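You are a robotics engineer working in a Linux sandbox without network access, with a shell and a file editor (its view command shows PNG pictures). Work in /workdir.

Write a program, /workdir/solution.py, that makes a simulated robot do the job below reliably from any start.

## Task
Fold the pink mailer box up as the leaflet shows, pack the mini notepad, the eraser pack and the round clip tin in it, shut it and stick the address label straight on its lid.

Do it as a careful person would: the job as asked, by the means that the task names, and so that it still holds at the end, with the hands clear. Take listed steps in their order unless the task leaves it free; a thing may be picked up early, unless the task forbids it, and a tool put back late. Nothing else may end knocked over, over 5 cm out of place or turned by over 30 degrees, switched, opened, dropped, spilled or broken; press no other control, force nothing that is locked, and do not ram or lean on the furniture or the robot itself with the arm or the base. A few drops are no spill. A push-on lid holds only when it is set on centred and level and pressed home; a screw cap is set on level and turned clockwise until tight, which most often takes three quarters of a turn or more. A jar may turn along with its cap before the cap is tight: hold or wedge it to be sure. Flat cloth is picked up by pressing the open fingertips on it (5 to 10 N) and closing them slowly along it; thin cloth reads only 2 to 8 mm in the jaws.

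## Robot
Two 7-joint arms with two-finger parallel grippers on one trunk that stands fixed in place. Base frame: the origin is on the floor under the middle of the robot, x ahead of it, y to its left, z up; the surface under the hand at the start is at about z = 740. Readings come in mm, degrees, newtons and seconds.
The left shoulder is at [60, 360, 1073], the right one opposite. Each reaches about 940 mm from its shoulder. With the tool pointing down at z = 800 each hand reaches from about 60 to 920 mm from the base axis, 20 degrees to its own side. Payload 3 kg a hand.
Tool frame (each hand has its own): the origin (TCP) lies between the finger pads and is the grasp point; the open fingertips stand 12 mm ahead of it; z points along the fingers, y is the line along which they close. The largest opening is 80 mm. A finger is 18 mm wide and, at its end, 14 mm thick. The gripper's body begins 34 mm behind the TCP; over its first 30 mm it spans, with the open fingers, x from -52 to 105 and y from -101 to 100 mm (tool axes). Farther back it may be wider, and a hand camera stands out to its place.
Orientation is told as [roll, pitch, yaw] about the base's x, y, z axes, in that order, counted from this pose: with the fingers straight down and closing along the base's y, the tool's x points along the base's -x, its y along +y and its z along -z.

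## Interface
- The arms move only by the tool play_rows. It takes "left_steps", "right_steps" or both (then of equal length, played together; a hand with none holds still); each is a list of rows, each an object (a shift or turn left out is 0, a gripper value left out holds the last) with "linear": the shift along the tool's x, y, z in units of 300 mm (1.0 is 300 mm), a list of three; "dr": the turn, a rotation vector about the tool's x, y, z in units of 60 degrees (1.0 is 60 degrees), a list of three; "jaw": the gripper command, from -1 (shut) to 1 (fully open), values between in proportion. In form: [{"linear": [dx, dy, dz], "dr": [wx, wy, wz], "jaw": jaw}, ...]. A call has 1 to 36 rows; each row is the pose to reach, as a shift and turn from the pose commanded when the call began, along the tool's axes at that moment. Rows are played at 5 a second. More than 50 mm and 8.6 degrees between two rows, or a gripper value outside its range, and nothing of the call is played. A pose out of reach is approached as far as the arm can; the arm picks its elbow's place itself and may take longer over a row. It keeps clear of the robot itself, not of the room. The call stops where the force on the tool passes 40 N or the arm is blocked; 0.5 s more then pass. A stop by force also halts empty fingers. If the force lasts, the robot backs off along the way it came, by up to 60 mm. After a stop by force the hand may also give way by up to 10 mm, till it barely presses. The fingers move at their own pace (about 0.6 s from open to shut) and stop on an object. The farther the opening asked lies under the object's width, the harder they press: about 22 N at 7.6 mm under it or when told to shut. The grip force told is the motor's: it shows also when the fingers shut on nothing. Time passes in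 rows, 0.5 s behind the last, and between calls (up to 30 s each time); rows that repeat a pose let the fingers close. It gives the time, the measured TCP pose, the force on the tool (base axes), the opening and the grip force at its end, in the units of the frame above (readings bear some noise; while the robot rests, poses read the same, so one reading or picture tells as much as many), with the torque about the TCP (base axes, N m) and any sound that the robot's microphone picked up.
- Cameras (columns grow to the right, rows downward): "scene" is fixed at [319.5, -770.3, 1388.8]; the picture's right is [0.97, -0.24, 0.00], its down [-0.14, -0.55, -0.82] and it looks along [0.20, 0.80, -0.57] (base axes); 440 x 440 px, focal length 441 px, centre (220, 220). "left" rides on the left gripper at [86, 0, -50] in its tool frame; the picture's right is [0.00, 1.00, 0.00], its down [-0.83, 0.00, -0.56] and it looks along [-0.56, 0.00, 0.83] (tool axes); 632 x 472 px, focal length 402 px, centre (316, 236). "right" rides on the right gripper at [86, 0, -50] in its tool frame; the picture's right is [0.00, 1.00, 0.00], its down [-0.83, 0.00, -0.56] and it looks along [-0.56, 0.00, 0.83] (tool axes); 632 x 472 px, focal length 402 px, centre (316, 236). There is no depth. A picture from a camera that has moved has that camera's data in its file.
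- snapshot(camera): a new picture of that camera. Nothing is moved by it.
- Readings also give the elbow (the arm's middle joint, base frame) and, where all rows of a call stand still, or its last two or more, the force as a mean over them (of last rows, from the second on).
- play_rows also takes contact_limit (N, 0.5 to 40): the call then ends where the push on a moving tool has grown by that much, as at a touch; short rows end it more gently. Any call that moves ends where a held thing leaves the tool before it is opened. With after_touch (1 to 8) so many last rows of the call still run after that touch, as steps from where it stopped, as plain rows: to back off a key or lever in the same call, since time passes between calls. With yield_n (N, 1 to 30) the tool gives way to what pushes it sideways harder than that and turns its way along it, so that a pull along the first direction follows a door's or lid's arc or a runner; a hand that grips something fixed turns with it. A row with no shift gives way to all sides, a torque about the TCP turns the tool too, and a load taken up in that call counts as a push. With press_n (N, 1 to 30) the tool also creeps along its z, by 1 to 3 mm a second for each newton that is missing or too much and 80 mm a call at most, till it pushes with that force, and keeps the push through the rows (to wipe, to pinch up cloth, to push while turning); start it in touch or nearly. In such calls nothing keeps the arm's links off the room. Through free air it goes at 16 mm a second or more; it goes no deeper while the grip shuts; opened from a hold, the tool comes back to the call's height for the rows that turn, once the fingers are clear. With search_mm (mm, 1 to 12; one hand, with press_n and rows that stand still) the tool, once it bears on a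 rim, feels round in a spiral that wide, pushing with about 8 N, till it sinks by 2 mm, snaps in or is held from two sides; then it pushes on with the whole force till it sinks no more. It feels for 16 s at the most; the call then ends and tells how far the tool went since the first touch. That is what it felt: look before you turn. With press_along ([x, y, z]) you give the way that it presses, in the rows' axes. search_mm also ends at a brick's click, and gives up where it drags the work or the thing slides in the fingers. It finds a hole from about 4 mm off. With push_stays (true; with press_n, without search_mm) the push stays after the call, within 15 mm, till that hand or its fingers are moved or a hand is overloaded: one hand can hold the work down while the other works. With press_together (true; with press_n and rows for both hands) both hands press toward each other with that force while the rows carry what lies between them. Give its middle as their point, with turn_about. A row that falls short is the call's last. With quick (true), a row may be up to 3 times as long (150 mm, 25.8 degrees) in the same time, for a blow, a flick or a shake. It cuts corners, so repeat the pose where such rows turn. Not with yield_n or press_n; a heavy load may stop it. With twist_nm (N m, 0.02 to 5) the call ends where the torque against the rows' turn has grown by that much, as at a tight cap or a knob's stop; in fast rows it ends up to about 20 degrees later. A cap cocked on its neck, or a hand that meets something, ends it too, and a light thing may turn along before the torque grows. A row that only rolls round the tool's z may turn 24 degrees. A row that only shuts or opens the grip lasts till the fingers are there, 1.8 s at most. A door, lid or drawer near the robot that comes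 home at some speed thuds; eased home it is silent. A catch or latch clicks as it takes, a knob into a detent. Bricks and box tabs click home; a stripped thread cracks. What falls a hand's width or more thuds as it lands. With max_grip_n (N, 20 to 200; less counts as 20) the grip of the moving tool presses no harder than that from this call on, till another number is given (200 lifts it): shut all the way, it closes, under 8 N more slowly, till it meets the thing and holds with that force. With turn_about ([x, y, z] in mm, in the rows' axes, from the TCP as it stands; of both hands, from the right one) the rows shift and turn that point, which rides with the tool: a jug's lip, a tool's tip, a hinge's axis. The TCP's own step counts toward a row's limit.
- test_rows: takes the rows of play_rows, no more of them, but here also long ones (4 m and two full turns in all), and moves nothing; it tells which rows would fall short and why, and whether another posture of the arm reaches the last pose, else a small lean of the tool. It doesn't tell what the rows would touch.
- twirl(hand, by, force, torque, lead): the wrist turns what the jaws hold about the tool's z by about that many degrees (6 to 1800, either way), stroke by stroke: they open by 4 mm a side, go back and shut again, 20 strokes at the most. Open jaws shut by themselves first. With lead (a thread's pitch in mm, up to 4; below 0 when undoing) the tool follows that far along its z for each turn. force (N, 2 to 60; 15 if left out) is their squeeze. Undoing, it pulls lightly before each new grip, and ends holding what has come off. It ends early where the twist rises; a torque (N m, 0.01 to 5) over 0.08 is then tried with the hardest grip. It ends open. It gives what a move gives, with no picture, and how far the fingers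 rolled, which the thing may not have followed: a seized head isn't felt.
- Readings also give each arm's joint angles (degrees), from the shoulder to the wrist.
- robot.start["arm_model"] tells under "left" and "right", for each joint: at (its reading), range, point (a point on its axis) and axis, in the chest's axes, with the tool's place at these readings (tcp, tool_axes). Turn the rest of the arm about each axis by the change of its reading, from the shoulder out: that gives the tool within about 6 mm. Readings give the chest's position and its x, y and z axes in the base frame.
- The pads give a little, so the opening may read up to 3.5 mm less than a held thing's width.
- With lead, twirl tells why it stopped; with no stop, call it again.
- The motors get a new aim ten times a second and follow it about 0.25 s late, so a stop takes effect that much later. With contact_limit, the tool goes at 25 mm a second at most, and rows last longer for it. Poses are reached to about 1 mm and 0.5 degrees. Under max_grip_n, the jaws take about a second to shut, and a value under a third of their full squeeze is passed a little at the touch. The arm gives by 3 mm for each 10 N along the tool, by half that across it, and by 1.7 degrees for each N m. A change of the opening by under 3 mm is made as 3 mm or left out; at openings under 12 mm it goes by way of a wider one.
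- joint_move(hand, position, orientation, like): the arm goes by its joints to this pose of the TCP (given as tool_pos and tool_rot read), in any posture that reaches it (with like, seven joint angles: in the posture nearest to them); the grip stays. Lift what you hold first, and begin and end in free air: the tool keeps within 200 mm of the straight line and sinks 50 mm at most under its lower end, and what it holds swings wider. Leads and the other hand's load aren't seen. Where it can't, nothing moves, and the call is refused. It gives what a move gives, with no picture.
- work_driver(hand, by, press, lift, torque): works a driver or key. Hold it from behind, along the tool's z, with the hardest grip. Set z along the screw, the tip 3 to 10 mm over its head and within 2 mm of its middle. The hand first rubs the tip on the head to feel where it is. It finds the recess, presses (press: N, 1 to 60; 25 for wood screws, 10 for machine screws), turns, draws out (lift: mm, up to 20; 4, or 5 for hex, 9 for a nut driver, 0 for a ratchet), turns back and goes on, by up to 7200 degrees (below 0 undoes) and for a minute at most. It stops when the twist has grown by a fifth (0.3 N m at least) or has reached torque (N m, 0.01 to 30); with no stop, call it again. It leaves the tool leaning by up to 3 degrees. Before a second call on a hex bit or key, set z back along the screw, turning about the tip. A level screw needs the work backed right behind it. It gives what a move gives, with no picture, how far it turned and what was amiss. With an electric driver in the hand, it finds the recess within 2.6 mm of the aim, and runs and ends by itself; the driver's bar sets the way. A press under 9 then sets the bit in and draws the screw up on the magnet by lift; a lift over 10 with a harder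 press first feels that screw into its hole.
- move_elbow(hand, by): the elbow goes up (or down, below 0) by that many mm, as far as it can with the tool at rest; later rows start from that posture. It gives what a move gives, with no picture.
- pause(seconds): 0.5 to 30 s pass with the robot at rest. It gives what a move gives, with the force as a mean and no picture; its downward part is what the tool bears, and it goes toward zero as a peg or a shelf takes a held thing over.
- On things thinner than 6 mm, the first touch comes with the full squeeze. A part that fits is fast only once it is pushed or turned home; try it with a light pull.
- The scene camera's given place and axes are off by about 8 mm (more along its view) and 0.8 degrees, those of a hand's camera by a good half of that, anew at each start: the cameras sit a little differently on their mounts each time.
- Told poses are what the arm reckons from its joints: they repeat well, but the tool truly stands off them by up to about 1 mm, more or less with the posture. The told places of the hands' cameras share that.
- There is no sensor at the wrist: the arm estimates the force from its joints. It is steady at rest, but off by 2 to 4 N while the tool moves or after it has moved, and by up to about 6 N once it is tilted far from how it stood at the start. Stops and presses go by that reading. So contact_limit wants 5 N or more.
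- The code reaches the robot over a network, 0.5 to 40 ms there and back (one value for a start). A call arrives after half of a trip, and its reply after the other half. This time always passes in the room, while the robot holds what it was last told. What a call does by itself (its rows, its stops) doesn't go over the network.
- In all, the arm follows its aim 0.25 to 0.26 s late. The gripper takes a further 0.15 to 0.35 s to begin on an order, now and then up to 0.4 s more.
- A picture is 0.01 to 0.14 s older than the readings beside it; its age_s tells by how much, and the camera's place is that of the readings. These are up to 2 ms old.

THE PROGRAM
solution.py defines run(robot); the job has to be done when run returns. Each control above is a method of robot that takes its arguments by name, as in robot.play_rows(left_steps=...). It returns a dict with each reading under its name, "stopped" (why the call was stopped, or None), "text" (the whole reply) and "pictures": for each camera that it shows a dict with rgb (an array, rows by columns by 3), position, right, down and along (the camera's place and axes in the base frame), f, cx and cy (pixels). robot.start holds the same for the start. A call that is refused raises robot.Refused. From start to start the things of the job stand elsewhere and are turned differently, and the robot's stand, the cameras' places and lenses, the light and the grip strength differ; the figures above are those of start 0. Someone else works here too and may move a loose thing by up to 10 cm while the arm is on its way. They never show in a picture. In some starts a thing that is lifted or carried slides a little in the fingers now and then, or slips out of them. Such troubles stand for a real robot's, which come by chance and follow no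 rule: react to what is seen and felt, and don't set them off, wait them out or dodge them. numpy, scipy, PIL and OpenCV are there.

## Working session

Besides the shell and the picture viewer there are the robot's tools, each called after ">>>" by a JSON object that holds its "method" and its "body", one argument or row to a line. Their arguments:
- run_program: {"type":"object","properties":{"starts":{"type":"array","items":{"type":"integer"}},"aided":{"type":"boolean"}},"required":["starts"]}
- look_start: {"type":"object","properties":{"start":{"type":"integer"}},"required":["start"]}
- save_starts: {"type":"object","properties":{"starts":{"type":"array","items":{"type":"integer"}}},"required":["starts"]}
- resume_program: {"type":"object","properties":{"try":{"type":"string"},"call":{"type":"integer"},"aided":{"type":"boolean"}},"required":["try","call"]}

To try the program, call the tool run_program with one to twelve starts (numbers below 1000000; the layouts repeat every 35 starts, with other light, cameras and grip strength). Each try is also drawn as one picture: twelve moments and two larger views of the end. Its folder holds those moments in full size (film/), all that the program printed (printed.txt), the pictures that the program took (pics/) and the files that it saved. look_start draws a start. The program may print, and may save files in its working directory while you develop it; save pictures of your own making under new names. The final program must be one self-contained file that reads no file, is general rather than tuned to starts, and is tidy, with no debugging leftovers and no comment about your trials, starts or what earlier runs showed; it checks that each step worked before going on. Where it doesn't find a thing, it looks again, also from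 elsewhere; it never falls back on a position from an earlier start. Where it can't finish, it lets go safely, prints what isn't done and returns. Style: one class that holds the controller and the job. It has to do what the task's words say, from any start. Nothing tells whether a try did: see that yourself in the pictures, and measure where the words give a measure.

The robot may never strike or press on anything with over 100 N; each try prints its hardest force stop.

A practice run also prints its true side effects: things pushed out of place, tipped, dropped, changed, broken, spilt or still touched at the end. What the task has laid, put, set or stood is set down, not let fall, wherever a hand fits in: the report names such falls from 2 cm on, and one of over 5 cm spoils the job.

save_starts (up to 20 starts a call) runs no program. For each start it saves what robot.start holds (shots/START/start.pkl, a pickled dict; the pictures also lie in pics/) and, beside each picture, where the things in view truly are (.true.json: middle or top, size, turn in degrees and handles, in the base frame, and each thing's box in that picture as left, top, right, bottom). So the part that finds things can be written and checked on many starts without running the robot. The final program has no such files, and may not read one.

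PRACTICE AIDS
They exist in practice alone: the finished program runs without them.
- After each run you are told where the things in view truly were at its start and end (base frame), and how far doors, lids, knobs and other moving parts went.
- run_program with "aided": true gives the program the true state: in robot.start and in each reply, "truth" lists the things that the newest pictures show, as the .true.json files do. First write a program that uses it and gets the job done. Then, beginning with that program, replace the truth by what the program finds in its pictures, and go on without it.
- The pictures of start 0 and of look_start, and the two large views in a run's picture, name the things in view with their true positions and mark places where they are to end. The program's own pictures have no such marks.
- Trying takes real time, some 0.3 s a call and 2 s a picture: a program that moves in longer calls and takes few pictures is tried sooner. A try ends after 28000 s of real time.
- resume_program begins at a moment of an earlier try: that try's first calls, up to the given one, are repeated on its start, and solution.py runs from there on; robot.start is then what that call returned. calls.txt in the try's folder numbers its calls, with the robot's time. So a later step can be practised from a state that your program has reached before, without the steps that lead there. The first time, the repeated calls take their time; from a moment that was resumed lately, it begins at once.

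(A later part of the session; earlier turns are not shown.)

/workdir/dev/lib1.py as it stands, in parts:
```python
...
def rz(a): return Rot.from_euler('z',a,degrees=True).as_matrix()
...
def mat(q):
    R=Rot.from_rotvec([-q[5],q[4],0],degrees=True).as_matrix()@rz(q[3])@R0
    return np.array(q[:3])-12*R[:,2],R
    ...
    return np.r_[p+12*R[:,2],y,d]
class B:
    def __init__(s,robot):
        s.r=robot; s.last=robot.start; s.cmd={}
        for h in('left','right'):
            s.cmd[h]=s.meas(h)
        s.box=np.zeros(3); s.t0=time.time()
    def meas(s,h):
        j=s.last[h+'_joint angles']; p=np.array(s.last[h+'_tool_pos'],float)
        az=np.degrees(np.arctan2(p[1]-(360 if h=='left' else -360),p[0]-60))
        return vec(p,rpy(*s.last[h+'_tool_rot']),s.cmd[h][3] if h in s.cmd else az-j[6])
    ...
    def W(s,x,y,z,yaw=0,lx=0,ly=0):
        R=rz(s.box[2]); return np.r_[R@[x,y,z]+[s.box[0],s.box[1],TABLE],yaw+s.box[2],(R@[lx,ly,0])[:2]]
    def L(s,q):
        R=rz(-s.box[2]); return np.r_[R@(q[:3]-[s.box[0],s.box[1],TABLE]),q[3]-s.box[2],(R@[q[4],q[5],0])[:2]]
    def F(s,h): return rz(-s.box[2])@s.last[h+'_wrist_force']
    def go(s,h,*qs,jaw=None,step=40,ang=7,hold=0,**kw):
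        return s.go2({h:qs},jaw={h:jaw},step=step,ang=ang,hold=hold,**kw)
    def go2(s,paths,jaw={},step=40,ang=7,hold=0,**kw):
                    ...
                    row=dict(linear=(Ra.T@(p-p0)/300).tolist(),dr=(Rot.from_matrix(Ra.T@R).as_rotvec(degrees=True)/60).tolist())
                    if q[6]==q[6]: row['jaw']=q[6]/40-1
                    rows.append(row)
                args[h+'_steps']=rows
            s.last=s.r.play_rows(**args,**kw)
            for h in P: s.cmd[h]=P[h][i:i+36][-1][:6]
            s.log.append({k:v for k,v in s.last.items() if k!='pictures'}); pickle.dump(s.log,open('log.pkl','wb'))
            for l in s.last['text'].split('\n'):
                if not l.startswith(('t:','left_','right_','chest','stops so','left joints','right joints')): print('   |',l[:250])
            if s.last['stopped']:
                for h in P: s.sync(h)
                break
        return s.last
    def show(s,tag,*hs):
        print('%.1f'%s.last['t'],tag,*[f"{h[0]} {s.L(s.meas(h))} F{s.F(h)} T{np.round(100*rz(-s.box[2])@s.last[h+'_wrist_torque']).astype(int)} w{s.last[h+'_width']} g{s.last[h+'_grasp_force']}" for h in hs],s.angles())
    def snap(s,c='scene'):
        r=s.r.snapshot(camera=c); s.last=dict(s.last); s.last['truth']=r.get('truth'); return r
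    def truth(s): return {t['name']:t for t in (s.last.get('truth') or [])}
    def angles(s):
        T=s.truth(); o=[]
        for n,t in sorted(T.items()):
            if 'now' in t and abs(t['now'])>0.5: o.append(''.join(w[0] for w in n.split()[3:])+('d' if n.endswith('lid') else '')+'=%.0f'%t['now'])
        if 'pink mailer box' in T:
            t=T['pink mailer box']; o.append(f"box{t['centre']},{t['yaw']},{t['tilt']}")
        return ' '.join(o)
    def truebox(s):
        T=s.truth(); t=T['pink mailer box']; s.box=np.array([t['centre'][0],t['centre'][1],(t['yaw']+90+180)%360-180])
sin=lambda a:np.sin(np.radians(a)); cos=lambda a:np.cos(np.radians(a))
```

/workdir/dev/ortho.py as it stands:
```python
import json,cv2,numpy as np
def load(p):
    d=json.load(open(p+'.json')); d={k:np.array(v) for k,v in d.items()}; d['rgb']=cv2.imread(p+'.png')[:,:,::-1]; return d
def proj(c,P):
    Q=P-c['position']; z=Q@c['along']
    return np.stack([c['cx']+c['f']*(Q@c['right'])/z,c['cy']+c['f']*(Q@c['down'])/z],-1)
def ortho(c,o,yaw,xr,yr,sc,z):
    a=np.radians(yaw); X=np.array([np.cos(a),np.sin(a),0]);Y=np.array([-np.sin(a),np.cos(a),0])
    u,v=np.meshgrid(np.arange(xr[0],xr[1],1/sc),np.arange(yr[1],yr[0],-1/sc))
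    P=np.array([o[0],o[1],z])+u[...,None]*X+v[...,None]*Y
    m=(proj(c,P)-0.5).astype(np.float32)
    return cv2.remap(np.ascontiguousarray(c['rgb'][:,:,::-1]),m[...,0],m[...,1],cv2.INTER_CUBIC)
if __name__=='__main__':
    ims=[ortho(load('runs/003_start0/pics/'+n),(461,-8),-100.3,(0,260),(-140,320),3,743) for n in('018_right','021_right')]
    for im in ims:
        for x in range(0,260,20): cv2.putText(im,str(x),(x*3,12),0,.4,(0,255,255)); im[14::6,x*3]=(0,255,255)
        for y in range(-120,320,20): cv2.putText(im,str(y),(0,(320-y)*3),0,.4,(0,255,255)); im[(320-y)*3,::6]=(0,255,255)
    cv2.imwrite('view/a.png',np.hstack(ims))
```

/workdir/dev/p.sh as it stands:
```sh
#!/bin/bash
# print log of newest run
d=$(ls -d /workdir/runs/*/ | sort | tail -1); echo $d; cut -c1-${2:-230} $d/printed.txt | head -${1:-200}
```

```bash
cd /workdir; dev/p.sh 4 200; cat dev/mont.py | head -30; ls runs/012_start0/pics runs/012_start0/film; cat dev/maps.py; ls view
```

```text
/workdir/runs/012_start0/
6.3 down r [-142.3  -24.3   -3.1   -0.1   -0.2    0. ] F[-1.2  1.9  0.9] T[-35  -3  10] w0.0 g17.4 l [170.8  19.7   5.2 -90.   -0.1  15. ] F[-5.   1.2 16.3] T[7 8 5] w80.1 g0.0 box[461.0, -8.0, 742.0]
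7.2 in r [-132.4  -25.3   -3.3   -0.1   -0.1    0. ] F[-5.6  1.3 -0.3] T[-28 -16   2] w0.0 g17.6 l [171.6  19.5   5.1 -89.8  -0.2  15. ] F[-2.2  1.  15.3] T[ 1 10  8] w79.8 g0.1 box[463.0, -9.0, 742.0
8.7 20 r [-130.1  -25.1   20.1    0.     0.1    0.1] F[-9.2  1.7 -0.2] T[-48 -10   3] w0.0 g17.6 l [172.7  19.9   5.3 -89.8  -0.2  15.1] F[-0.6  0.6 14.3] T[ 1 11  9] w79.8 g0.1 bw=4 fw=1 ld=2 box[464
9.9 40 r [-121.5  -26.    41.4    0.2    0.2    0.2] F[-14.9  -1.3   1.9] T[-13   7   9] w0.0 g17.3 l [174.8  20.9   5.3 -89.7  -0.3  15.1] F[ 4.9  1.9 12. ] T[ 0 27 -5] w78.8 g0.0 bw=10 fw=7 ld=1 box
import sys,cv2,numpy as np
# mont.py out cols scale [rot] files...
out,cols,sc=sys.argv[1],int(sys.argv[2]),float(sys.argv[3]); fs=sys.argv[4:]
rot=False
if fs[0]=='rot': rot=True; fs=fs[1:]
ims=[]
for f in fs:
    im=cv2.imread(f)
    if rot and 'scene' not in f and 'film' not in f: im=im[::-1,::-1]
    im=cv2.resize(np.ascontiguousarray(im),None,fx=sc,fy=sc,interpolation=cv2.INTER_CUBIC if sc>1 else cv2.INTER_AREA)
    cv2.putText(im,f.split('/')[-1][:-4],(4,16),0,0.5,(0,255,255),1)
    ims.append(im)
H=max(i.shape[0] for i in ims);W=max(i.shape[1] for i in ims)
ims=[cv2.copyMakeBorder(i,0,H-i.shape[0],0,W-i.shape[1],0) for i in ims]
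while len(ims)%cols: ims.append(np.zeros_like(ims[0]))
cv2.imwrite(out,np.vstack([np.hstack(ims[i:i+cols]) for i in range(0,len(ims),cols)]))
runs/012_start0/film:
00_0s.png
01_6s.png
02_10s.png
03_11s.png
04_14s.png
05_15s.png
06_19s.png
07_22s.png
08_25s.png
09_27s.png
10_33s.png
11_33s.png

runs/012_start0/pics:
000_left.json
000_left.png
000_right.json
000_right.png
000_scene.json
000_scene.png
006_scene.json
006_scene.png
008_scene.json
008_scene.png
010_scene.json
010_scene.png
012_scene.json
012_scene.png
014_scene.json
014_scene.png
016_scene.json
016_scene.png
018_scene.json
018_scene.png
020_scene.json
020_scene.png
022_scene.json
022_scene.png
024_scene.json
024_scene.png
026_scene.json
026_scene.png
028_scene.json
028_scene.png
031_scene.json
031_scene.png
import pickle,json,cv2,numpy as np,sys
sys.path.insert(0,'dev')
from ortho import proj
sc=0.3
X,Y=np.meshgrid(np.arange(1150,100,-1/sc),np.arange(600,-750,-1/sc),indexing='ij')
P=np.stack([X,Y,np.full_like(X,741)],-1)
ims=[]
for s in range(35):
    d=pickle.load(open(f'shots/{s}/start.pkl','rb'))
    im=np.zeros(X.shape+(3,),np.uint8)
    for c in ('scene',):
        p=d['pictures'][c]; m=(proj(p,P)-.5).astype(np.float32)
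        o=cv2.remap(np.ascontiguousarray(p['rgb'][:,:,::-1]),m[...,0],m[...,1],cv2.INTER_LINEAR)
        im=np.where((o.sum(2)>0)[...,None],o,im)
    im=np.ascontiguousarray(im)
    px=lambda x,y:(int((600-y)*sc),int((1150-x)*sc))
    for y in(360,-360): cv2.circle(im,px(60,y),int(830*sc),(255,255,0),1)
    cv2.drawMarker(im,px(500,0),(0,255,0),0,10)
    cv2.putText(im,str(s),(3,20),0,.7,(0,255,255),2); ims.append(im)
ims.append(np.zeros_like(im))
for g in range(2):
    I=ims[g*18:g*18+18]+[np.zeros_like(im)]*2
    cv2.imwrite(f'view/m{g}.png',np.vstack([np.hstack(I[i*5:i*5+5]) for i in range(4)]))
a.png
b.png
c.png
m0.png
m1.png
sheet0.png
sheet1.png
sheet2.png
```

View /workdir/runs/012_start0/film.png

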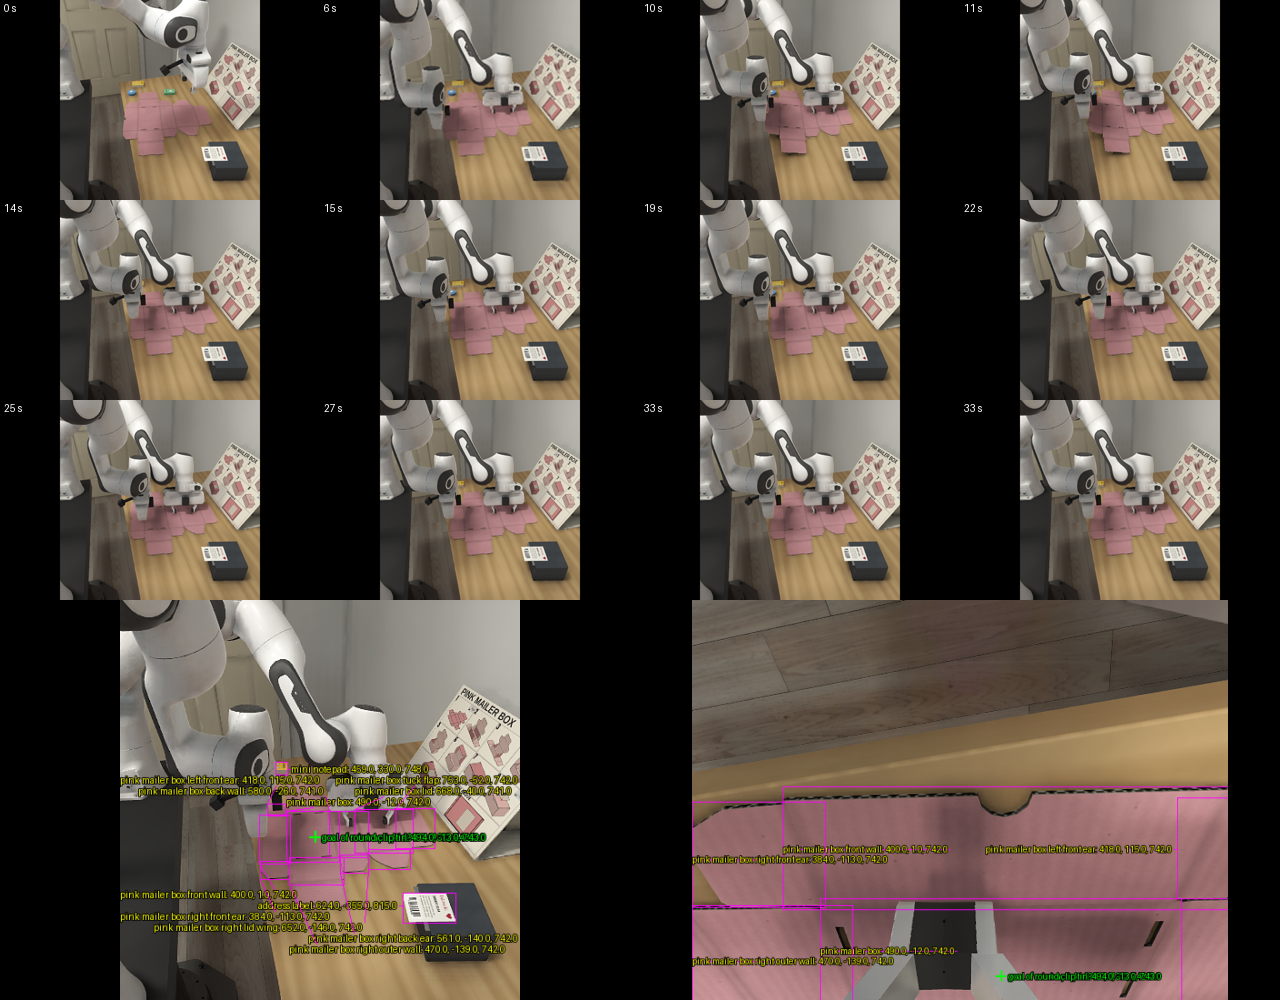

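View /workdir/view/m0.png

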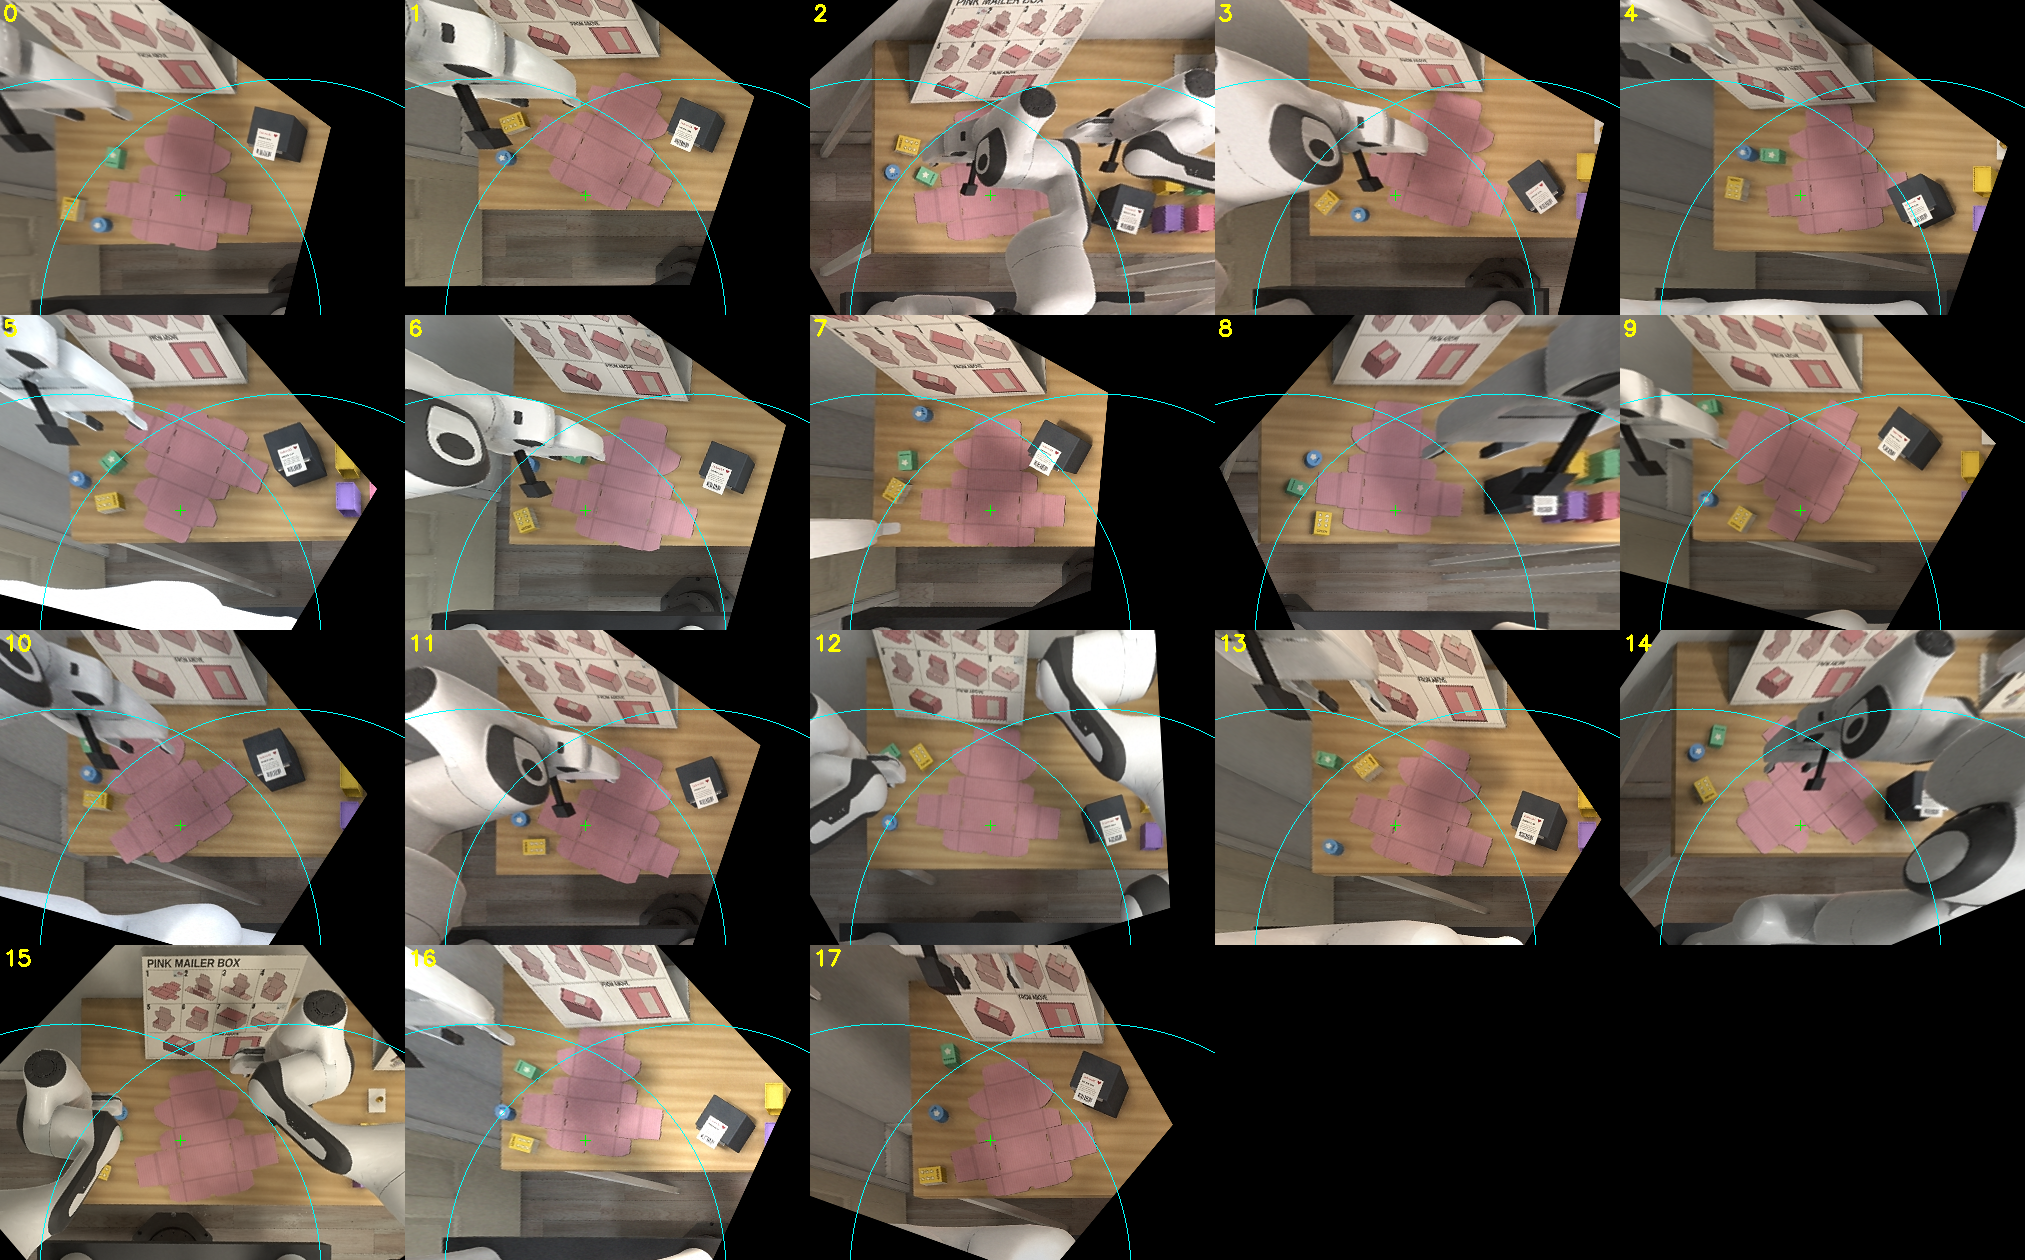

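View /workdir/view/m1.png

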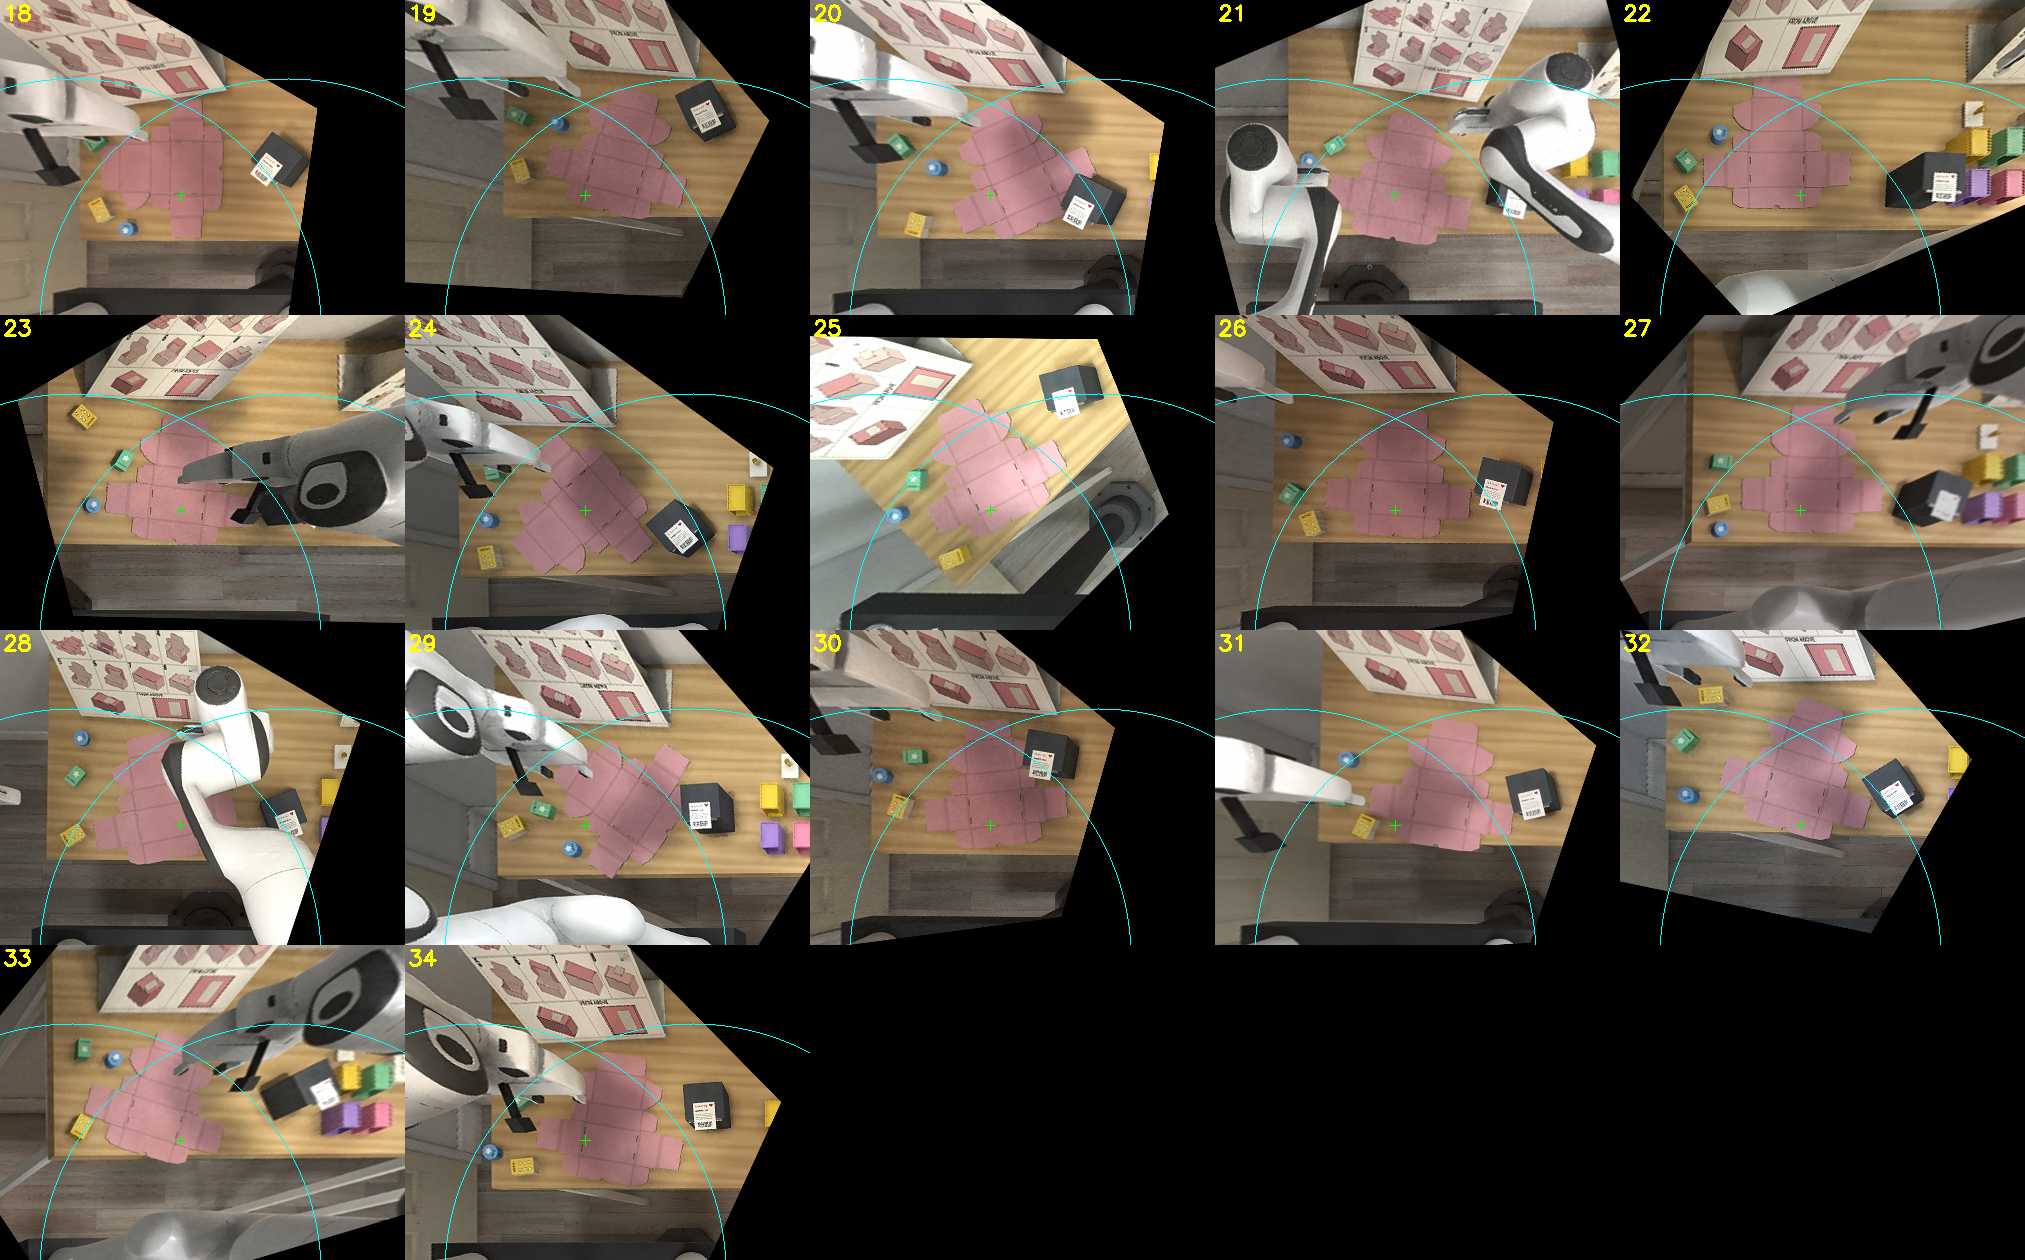

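```bash
cd /workdir; cat >> dev/lib1.py <<'E'
def _test(s,paths,show=True):
    args={}
    n=max(len(v) for v in paths.values())
    for h,qs in paths.items():
        p0,Ra=mat(s.cmd[h]); rows=[]
        for q in list(qs)+[qs[-1]]*(n-len(qs)):
            p,R=mat(q); rows.append(dict(linear=(Ra.T@(p-p0)/300).tolist(),dr=(Rot.from_matrix(Ra.T@R).as_rotvec(degrees=True)/60).tolist()))
        args[h+'_steps']=rows
    try: r=s.r.test_rows(**args)
    except Exception as e: return 'REF '+str(e)[:200]
    return r['text']
B.test=_test
E
cat dev/lib1.py > solution.py; cat >> solution.py <<'E'
def run(robot):
    b=B(robot); b.truebox(); W=b.W; h='right'
    b.go2({'left':[W(35,0,150,-140),W(35,0,15,-140)],'right':[W(-100,-250,220,0)]},jaw={'right':0,'left':80})
    b.go('left',W(35,0,1,-140),step=6,hold=1); b.show('down','left')
    b.box=np.array([400.,-8,0])
    b.go('left',W(35,0,1,-140),step=10,ang=2,hold=1); b.snap(); b.show('drag','left')
    b.truebox()
    q=b.cmd['left'].copy(); q[2]-=4; b.go('left',q,hold=1); b.show('press','left')
    for lean in (25,35,45):
        print(lean,b.test({'right':[W(-170,-100,120,0,-lean,0),W(-150,-40,-20,0,-lean,0)]+[W(x,-40,50,0,-lean,0) for x in range(-140,0,10)]})[:600])
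    l=45
    def C(t,r): # upper corner of the leaning finger under the wall
        x=-56.5-r*cos(t)-1.5*sin(t); z=1.5+r*sin(t)-1.5*cos(t)
        return W(x-9*cos(l),-40,z-9*sin(l)+1,0,-l,0)
    b.go(h,W(-170,-150,120,0,-l,0),W(-160,-40,40,0,-l,0),W(-150,-40,-20,0,-l,0),C(-10,58)); b.show('under',h,'left')
    for t in (10,20,30,45,60,75):
        b.go(h,*[C(a,58) for a in np.arange(max(-10,t-45),t+1,5)],hold=2); b.snap(); b.show(str(t),h,'left')
        if b.last['stopped']: break
        if t>=30:
            b.go(h,*[C(a,58) for a in np.arange(t,max(-11,t-51),-10)],hold=1); b.snap(); b.show('back',h)
    b.last=robot.pause(seconds=5); b.snap(); b.show('wait',h)
E
```

```text
(no output)
```

>>> {"method": "run_program", "body": {
  "starts": [0],
  "aided": true
}}

```text
start 0: the program ran to its end; ended at 42 s after 31 calls; force stops 0; side effects: order box is still touched; picture: runs/013_start0/film.png
truly, at the start (base frame, mm): pink mailer box middle [461.0, -8.0, 741.0], turned -100.0 degrees; mini notepad middle [459.0, 330.0, 748.0], turned -101.0 degrees; pink mailer box inside top [464.0, -9.0, 743.0], turned -100.0 degrees; eraser pack middle [623.0, 186.0, 748.0], turned -102.0 degrees; round clip tin middle [407.0, 236.0, 748.0], turned 23.0 degrees; address label middle [624.0, -355.0, 815.0], turned -104.0 degrees; pink mailer box right lid wing middle [619.0, -146.0, 741.0], turned to 0.0 degrees (shut 90.0, open 0.0); pink mailer box right back ear middle [528.0, -137.0, 741.0], turned to 0.0 degrees (shut 90.0, open 0.0); pink mailer box lid middle [638.0, -40.0, 741.0], turned to -0.0 degrees (shut 90.0, open 0.0); pink mailer box right outer wall middle [438.0, -134.0, 741.0], turned to -0.0 degrees (shut 90.0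, open 0.0); pink mailer box back wall middle [550.0, -24.0, 741.0], turned to -0.0 degrees (shut 90.0, open 0.0); pink mailer box right wall top middle [431.0, -171.0, 741.0], turned to 0.0 degrees (shut 90.0, open 0.0); label feeder middle [666.0, -365.0, 777.0], turned -104.0 degrees; pink mailer box right inner wall middle [424.0, -208.0, 741.0], turned to 0.0 degrees (shut 90.0, open 0.0); pink mailer box tuck flap middle [722.0, -56.0, 741.0], turned to -0.0 degrees (shut 90.0, open 0.0); pink mailer box right front ear middle [352.0, -105.0, 741.0], turned to -0.0 degrees (shut 90.0, open 0.0)
truly, at the end (base frame, mm): pink mailer box middle [441.0, -10.0, 741.0], turned -99.0 degrees; pink mailer box inside top [445.0, -11.0, 743.0], turned -99.0 degrees; eraser pack middle [623.0, 186.0, 748.0], turned -102.0 degrees; address label middle [624.0, -355.0, 815.0], turned -104.0 degrees; pink mailer box front wall middle [351.0, 5.0, 742.0], turned to 0.1 degrees (shut 90.0, open 0.0); pink mailer box back wall middle [531.0, -25.0, 741.0], turned to 0.0 degrees (shut 90.0, open 0.0); pink mailer box left outer wall middle [462.0, 116.0, 741.0], turned to 0.0 degrees (shut 90.0, open 0.0); pink mailer box right outer wall middle [420.0, -137.0, 741.0], turned to 0.0 degrees (shut 90.0, open 0.0); pink mailer box left front ear middle [371.0, 118.0, 742.0], turned to 0.0 degrees (shut 90.0, open 0.0); pink mailer box right front ear middle [333.0, -109.0, 742.0], turned to 0.0 degrees (shut 90.0, open 0.0); pink mailer box left back ear middle [548.0, 88.0, 742.0], turned to 0.0 degrees (shut 90.0, open 0.0); pink mailer box right back ear middle [510.0, -139.0, 742.0], turned to 0.0 degrees (shut 90.0, open 0.0); pink mailer box left wall top middle [468.0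, 153.0, 742.0], turned to -0.0 degrees (shut 90.0, open 0.0); pink mailer box right wall top middle [413.0, -174.0, 742.0], turned to -0.0 degrees (shut 90.0, open 0.0); pink mailer box lid middle [619.0, -40.0, 741.0], turned to -0.0 degrees (shut 90.0, open 0.0); pink mailer box left inner wall middle [474.0, 190.0, 742.0], turned to -0.0 degrees (shut 90.0, open 0.0)
truly, parts that move: pink mailer box right lid wing turns from 90 (shut) to 0 (open) degrees: 0 at the start, 0 to 0 on the way, 0 at the end; pink mailer box right back ear turns from 90 (shut) to 0 (open) degrees: 0 at the start, 0 to 0 on the way, 0 at the end; pink mailer box lid turns from 90 (shut) to 0 (open) degrees: -0 at the start, -0 to -0 on the way, -0 at the end; pink mailer box right outer wall turns from 90 (shut) to 0 (open) degrees: -0 at the start, -0 to -0 on the way, 0 at the end; pink mailer box back wall turns from 90 (shut) to 0 (open) degrees: -0 at the start, -0 to -0 on the way, 0 at the end; pink mailer box right wall top turns from 90 (shut) to 0 (open) degrees: 0 at the start, 0 to 0 on the way, -0 at the end; pink mailer box right inner wall turns from 90 (shut) to 0 (open) degrees: 0 at the start, 0 to 0 on the way, -0 at the end; pink mailer box tuck flap turns from 90 (shut) to 0 (open) degrees: -0 at the start, -0 to -0 on the way, -0 at the end
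t by 53.0 mm and 0.0 degrees; no clear posture reaches the last pose from here; it does with the tool turned by [10.0, -2.0, 11.0] degrees about the base axes)
   | right hand out of reach, approached as far as the arm can: row 3 (row 3: joint 2, 4 at its end (1 is at the shoulder); short by 23.0 mm and 6.0 degrees)
12.2 under r [-109.  -215.   191.3   -0.9  -13.3    0.1] F[-1.7  0.7 -0.1] T[  0 -10   7] w0.0 g17.7 l [  -5.9    0.4    3.  -130.9   -0.1   -0.1] F[-1.1  4.2 13.9] T[-6  9 -2] w79.8 g0.0 box[441.0, -10.0, 741.0],-99.0,0
14.1 10 r [ -99.8 -215.   208.7   -0.9  -13.2    0.1] F[-1.2  1.  -2.2] T[-12  -6   8] w0.0 g17.3 l [  -5.9    0.3    3.  -130.9   -0.1   -0.1] F[-1.3  4.3 14. ] T[-7  8 -4] w79.8 g0.1 box[441.0, -10.0, 741.0],-99.0,0
16.5 20 r [ -92.2 -214.9  215.4   -0.9  -13.2    0.1] F[-0.4  2.  -0.9] T[-37  11   1] w0.0 g16.6 l [  -5.9    0.3    3.  -130.9   -0.1   -0.1] F[-1.2  4.2 14.1] T[-5  8 -1] w79.8 g0.1 box[441.0, -10.0, 741.0],-99.0,0
19.4 30 r [ -83.9 -214.9  221.    -0.8  -13.2    0.1] F[-2.6  1.4 -1.5] T[ -3 -22  10] w0.0 g16.9 l [  -5.9    0.3    3.  -130.9   -0.1   -0.1] F[-1.2  4.2 14. ] T[-7  9 -3] w79.8 g0.1 box[441.0, -10.0, 741.0],-99.0,0
21.2 back r [-109.7 -214.   191.1   -0.9  -13.2    0.1] F[-1.   1.2 -0.8] T[-13  21  15] w0.0 g17.4 box[441.0, -10.0, 741.0],-99.0,0
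24.2 45 r [ -70.2 -215.1  227.3   -0.9  -13.2    0.1] F[-1.4  1.2 -0.7] T[-4  4 -7] w0.0 g17.4 l [  -5.9    0.2    3.  -130.9   -0.1   -0.1] F[-1.1  4.  13.9] T[-6  8 -1] w79.8 g0.1 box[441.0, -10.0, 741.0],-99.0,0
26.1 back r [-107.2 -214.7  195.7   -0.9  -13.2    0.1] F[-0.9  0.3  0.8] T[ 4  5 17] w0.0 g17.6 box[441.0, -10.0, 741.0],-99.0,0
29.1 60 r [ -54.6 -215.9  228.7   -0.9  -13.2    0.1] F[-1.7  0.9  0.2] T[-18 -14 -14] w0.0 g17.7 l [  -5.9    0.1    3.  -130.9   -0.1   -0.1] F[-1.   3.8 13.8] T[-5  8 -2] w79.8 g0.0 box[441.0, -10.0, 741.0],-99.0,0
31.1 back r [ -99.3 -215.2  209.1   -0.9  -13.2    0.1] F[-0.2  2.   1.5] T[-12  13  -1] w0.0 g16.6 box[441.0, -10.0, 741.0],-99.0,0
34.0 75 r [ -40.  -215.7  226.8   -0.9  -13.2    0.1] F[-0.6  1.2  1.1] T[-16  10   1] w0.0 g16.7 l [  -5.9    0.1    3.  -130.9   -0.1   -0.1] F[-1.1  3.8 13.9] T[-7  9 -2] w79.8 g0.0 box[441.0, -10.0, 741.0],-99.0,0
36.0 back r [ -87.7 -215.8  218.4   -0.9  -13.2    0.1] F[-0.3  0.4  1.8] T[ 9 24 27] w0.0 g17.4 box[441.0, -10.0, 741.0],-99.0,0
41.6 wait r [ -87.7 -215.7  218.4   -0.9  -13.2    0.1] F[-0.4  0.3  1.9] T[ 8 24 27] w0.0 g17.1 box[441.0, -10.0, 741.0],-99.0,0
```

```bash
cd /workdir; dev/p.sh 24 330
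```

```text
/workdir/runs/013_start0/
7.1 down l [  35.4   -0.3    3.2 -140.     0.     0. ] F[-1.4  2.   4.4] T[-13  -5  -4] w80.1 g0.1 box[461.0, -8.0, 741.0],-100.0,0
9.2 drag l [  35.2   -0.7    3.1 -140.    -0.1   -0.1] F[2.1 1.8 4.2] T[-11   3  -4] w79.8 g0.1 box[441.0, -10.0, 741.0],-99.0,0
10.2 press l [  -5.9    0.4    3.  -131.    -0.1   -0.1] F[-1.3  4.4 14. ] T[-7  8 -3] w79.8 g0.0 box[441.0, -10.0, 741.0],-99.0,0
25 right hand would fall short: row 4, 5, 6, 7, 8, 9, 10, 11, 12, 13, 14, 15, 16 (row 4: the arm would meet the other arm; short by 10.0 mm and 0.0 degrees; no clear posture reaches the last pose from here)
35 right hand would fall short: row 2, 5, 6, 7, 8, 9, 10, 11, 12, 13, 14, 15, 16 (row 2: the arm would meet the robot's body; short by 29.0 mm and 0.0 degrees; no clear posture reaches the last pose from here; it does with the tool turned by [14.0, -24.0, 12.0] degrees about the base axes)
45 right hand would fall short: row 2, 3, 10, 11, 12, 13, 14, 15, 16 (row 2: the arm would meet the robot's body; short by 53.0 mm and 0.0 degrees; no clear posture reaches the last pose from here; it does with the tool turned by [10.0, -2.0, 11.0] degrees about the base axes)
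   | right hand out of reach, approached as far as the arm can: row 3 (row 3: joint 2, 4 at its end (1 is at the shoulder); short by 23.0 mm and 6.0 degrees)
12.2 under r [-109.  -215.   191.3   -0.9  -13.3    0.1] F[-1.7  0.7 -0.1] T[  0 -10   7] w0.0 g17.7 l [  -5.9    0.4    3.  -130.9   -0.1   -0.1] F[-1.1  4.2 13.9] T[-6  9 -2] w79.8 g0.0 box[441.0, -10.0, 741.0],-99.0,0
14.1 10 r [ -99.8 -215.   208.7   -0.9  -13.2    0.1] F[-1.2  1.  -2.2] T[-12  -6   8] w0.0 g17.3 l [  -5.9    0.3    3.  -130.9   -0.1   -0.1] F[-1.3  4.3 14. ] T[-7  8 -4] w79.8 g0.1 box[441.0, -10.0, 741.0],-99.0,0
16.5 20 r [ -92.2 -214.9  215.4   -0.9  -13.2    0.1] F[-0.4  2.  -0.9] T[-37  11   1] w0.0 g16.6 l [  -5.9    0.3    3.  -130.9   -0.1   -0.1] F[-1.2  4.2 14.1] T[-5  8 -1] w79.8 g0.1 box[441.0, -10.0, 741.0],-99.0,0
19.4 30 r [ -83.9 -214.9  221.    -0.8  -13.2    0.1] F[-2.6  1.4 -1.5] T[ -3 -22  10] w0.0 g16.9 l [  -5.9    0.3    3.  -130.9   -0.1   -0.1] F[-1.2  4.2 14. ] T[-7  9 -3] w79.8 g0.1 box[441.0, -10.0, 741.0],-99.0,0
21.2 back r [-109.7 -214.   191.1   -0.9  -13.2    0.1] F[-1.   1.2 -0.8] T[-13  21  15] w0.0 g17.4 box[441.0, -10.0, 741.0],-99.0,0
24.2 45 r [ -70.2 -215.1  227.3   -0.9  -13.2    0.1] F[-1.4  1.2 -0.7] T[-4  4 -7] w0.0 g17.4 l [  -5.9    0.2    3.  -130.9   -0.1   -0.1] F[-1.1  4.  13.9] T[-6  8 -1] w79.8 g0.1 box[441.0, -10.0, 741.0],-99.0,0
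26.1 back r [-107.2 -214.7  195.7   -0.9  -13.2    0.1] F[-0.9  0.3  0.8] T[ 4  5 17] w0.0 g17.6 box[441.0, -10.0, 741.0],-99.0,0
29.1 60 r [ -54.6 -215.9  228.7   -0.9  -13.2    0.1] F[-1.7  0.9  0.2] T[-18 -14 -14] w0.0 g17.7 l [  -5.9    0.1    3.  -130.9   -0.1   -0.1] F[-1.   3.8 13.8] T[-5  8 -2] w79.8 g0.0 box[441.0, -10.0, 741.0],-99.0,0
31.1 back r [ -99.3 -215.2  209.1   -0.9  -13.2    0.1] F[-0.2  2.   1.5] T[-12  13  -1] w0.0 g16.6 box[441.0, -10.0, 741.0],-99.0,0
34.0 75 r [ -40.  -215.7  226.8   -0.9  -13.2    0.1] F[-0.6  1.2  1.1] T[-16  10   1] w0.0 g16.7 l [  -5.9    0.1    3.  -130.9   -0.1   -0.1] F[-1.1  3.8 13.9] T[-7  9 -2] w79.8 g0.0 box[441.0, -10.0, 741.0],-99.0,0
36.0 back r [ -87.7 -215.8  218.4   -0.9  -13.2    0.1] F[-0.3  0.4  1.8] T[ 9 24 27] w0.0 g17.4 box[441.0, -10.0, 741.0],-99.0,0
41.6 wait r [ -87.7 -215.7  218.4   -0.9  -13.2    0.1] F[-0.4  0.3  1.9] T[ 8 24 27] w0.0 g17.1 box[441.0, -10.0, 741.0],-99.0,0
```

```bash
cd /workdir; python3 - <<'E'
s=open('dev/lib1.py').read()
s=s.replace("            if s.last['stopped']:\n","            if s.last['stopped'] or 'out of reach' in s.last['text']:\n")
s=s.replace("print('   |',l[:250])","print('   |',l[:200])")
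s=s.replace("""T{np.round(100*rz(-s.box[2])@s.last[h+'_wrist_torque']).astype(int)} w{s.last[h+'_width']} g{s.last[h+'_grasp_force']}\"""","""w{s.last[h+'_width']:.0f} g{s.last[h+'_grasp_force']:.0f}\"""")
s=s.replace("{s.L(s.meas(h))} F{s.F(h)}","{fm(s.L(s.meas(h)))} F{fm(s.F(h))}")
s=s.replace("""o.append(f"box{t['centre']},{t['yaw']},{t['tilt']}")""","""o.append(f"box{fm(t['centre'])},{t['yaw']+90:.0f},{t['tilt']}")""")
s=s.replace("class B:","fm=lambda v:'['+' '.join('%.0f'%x if abs(x)>30 or abs(x)<.25 else '%.1f'%x for x in v)+']'\nclass B:")
s=s.replace("abs(t['now'])>0.5","abs(t['now'])>1.5")
open('dev/lib1.py','w').write(s)
E
cat dev/lib1.py > solution.py; cat >> solution.py <<'E'
def run(robot):
    b=B(robot); b.truebox(); W=b.W; h='right'
    b.go(h,W(0,0,150,90),W(0,0,15,90),jaw=80)
    b.go(h,W(0,0,-4,90),step=8,hold=1); b.show('down',h)
    b.box=np.array([421.,-8,0])
    b.go(h,W(0,0,-4,90),step=10,ang=2,hold=1); b.snap(); b.show('drag',h)
    b.go(h,W(0,0,40,90)); b.truebox()
    def Fk(t,rho,r,g,dz=0):
        P=np.array([-56.5-r*cos(t)+1.5*sin(t),1.5+r*sin(t)+1.5*cos(t)])+g/2*np.array([-cos(rho),-sin(rho)])
        return W(P[0],-30,P[1]+1+dz,90,-rho,0)
    def G(t,rho,r): f=90-rho-t; return (68.8-r)*sin(f)+3*cos(f)
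    t0=0
    for k,(rho,r) in enumerate(((18,8),(25,15),(25,26),(20,30))):
        if k==3: rho=90-t0
        g=G(t0,rho,r)
        up=np.r_[-sin(rho),0,cos(rho),0,0,0]
        b.go(h,Fk(t0,rho,r,g+16)+50*up,jaw=g+16)
        b.go(h,Fk(t0,rho,r,g+16,-1.5 if k==0 else 0),step=15,hold=1); b.show('in',h)
        b.go(h,Fk(t0,rho,r,g,-1.5),jaw=max(0,g-3),step=3,hold=2); b.show('shut',h)
        for d0,d1 in((0,rho+5),(rho+5,rho+30)):
            b.go(h,*[Fk(t0+d,rho-d,r,g,-2) for d in np.linspace(d0,d1,6)[1:]],hold=2); b.snap(); b.show('to %.0f'%(t0+d1),h)
        if b.last['stopped']: return
        d=d1-30
        b.go(h,*[Fk(t0+e,rho-e,r,g,-1) for e in np.linspace(d1,d,6)[1:]],hold=1); b.show('back',h)
        b.go(h,b.cmd[h]+[0,0,3,0,0,0],jaw=g+25,hold=2)
        b.go(h,b.cmd[h]+[0,0,55,0,0,0]); b.snap(); b.show('free',h)
        b.truebox(); t0=b.truth()['pink mailer box front wall']['now']
E
```

```text
(no output)
```

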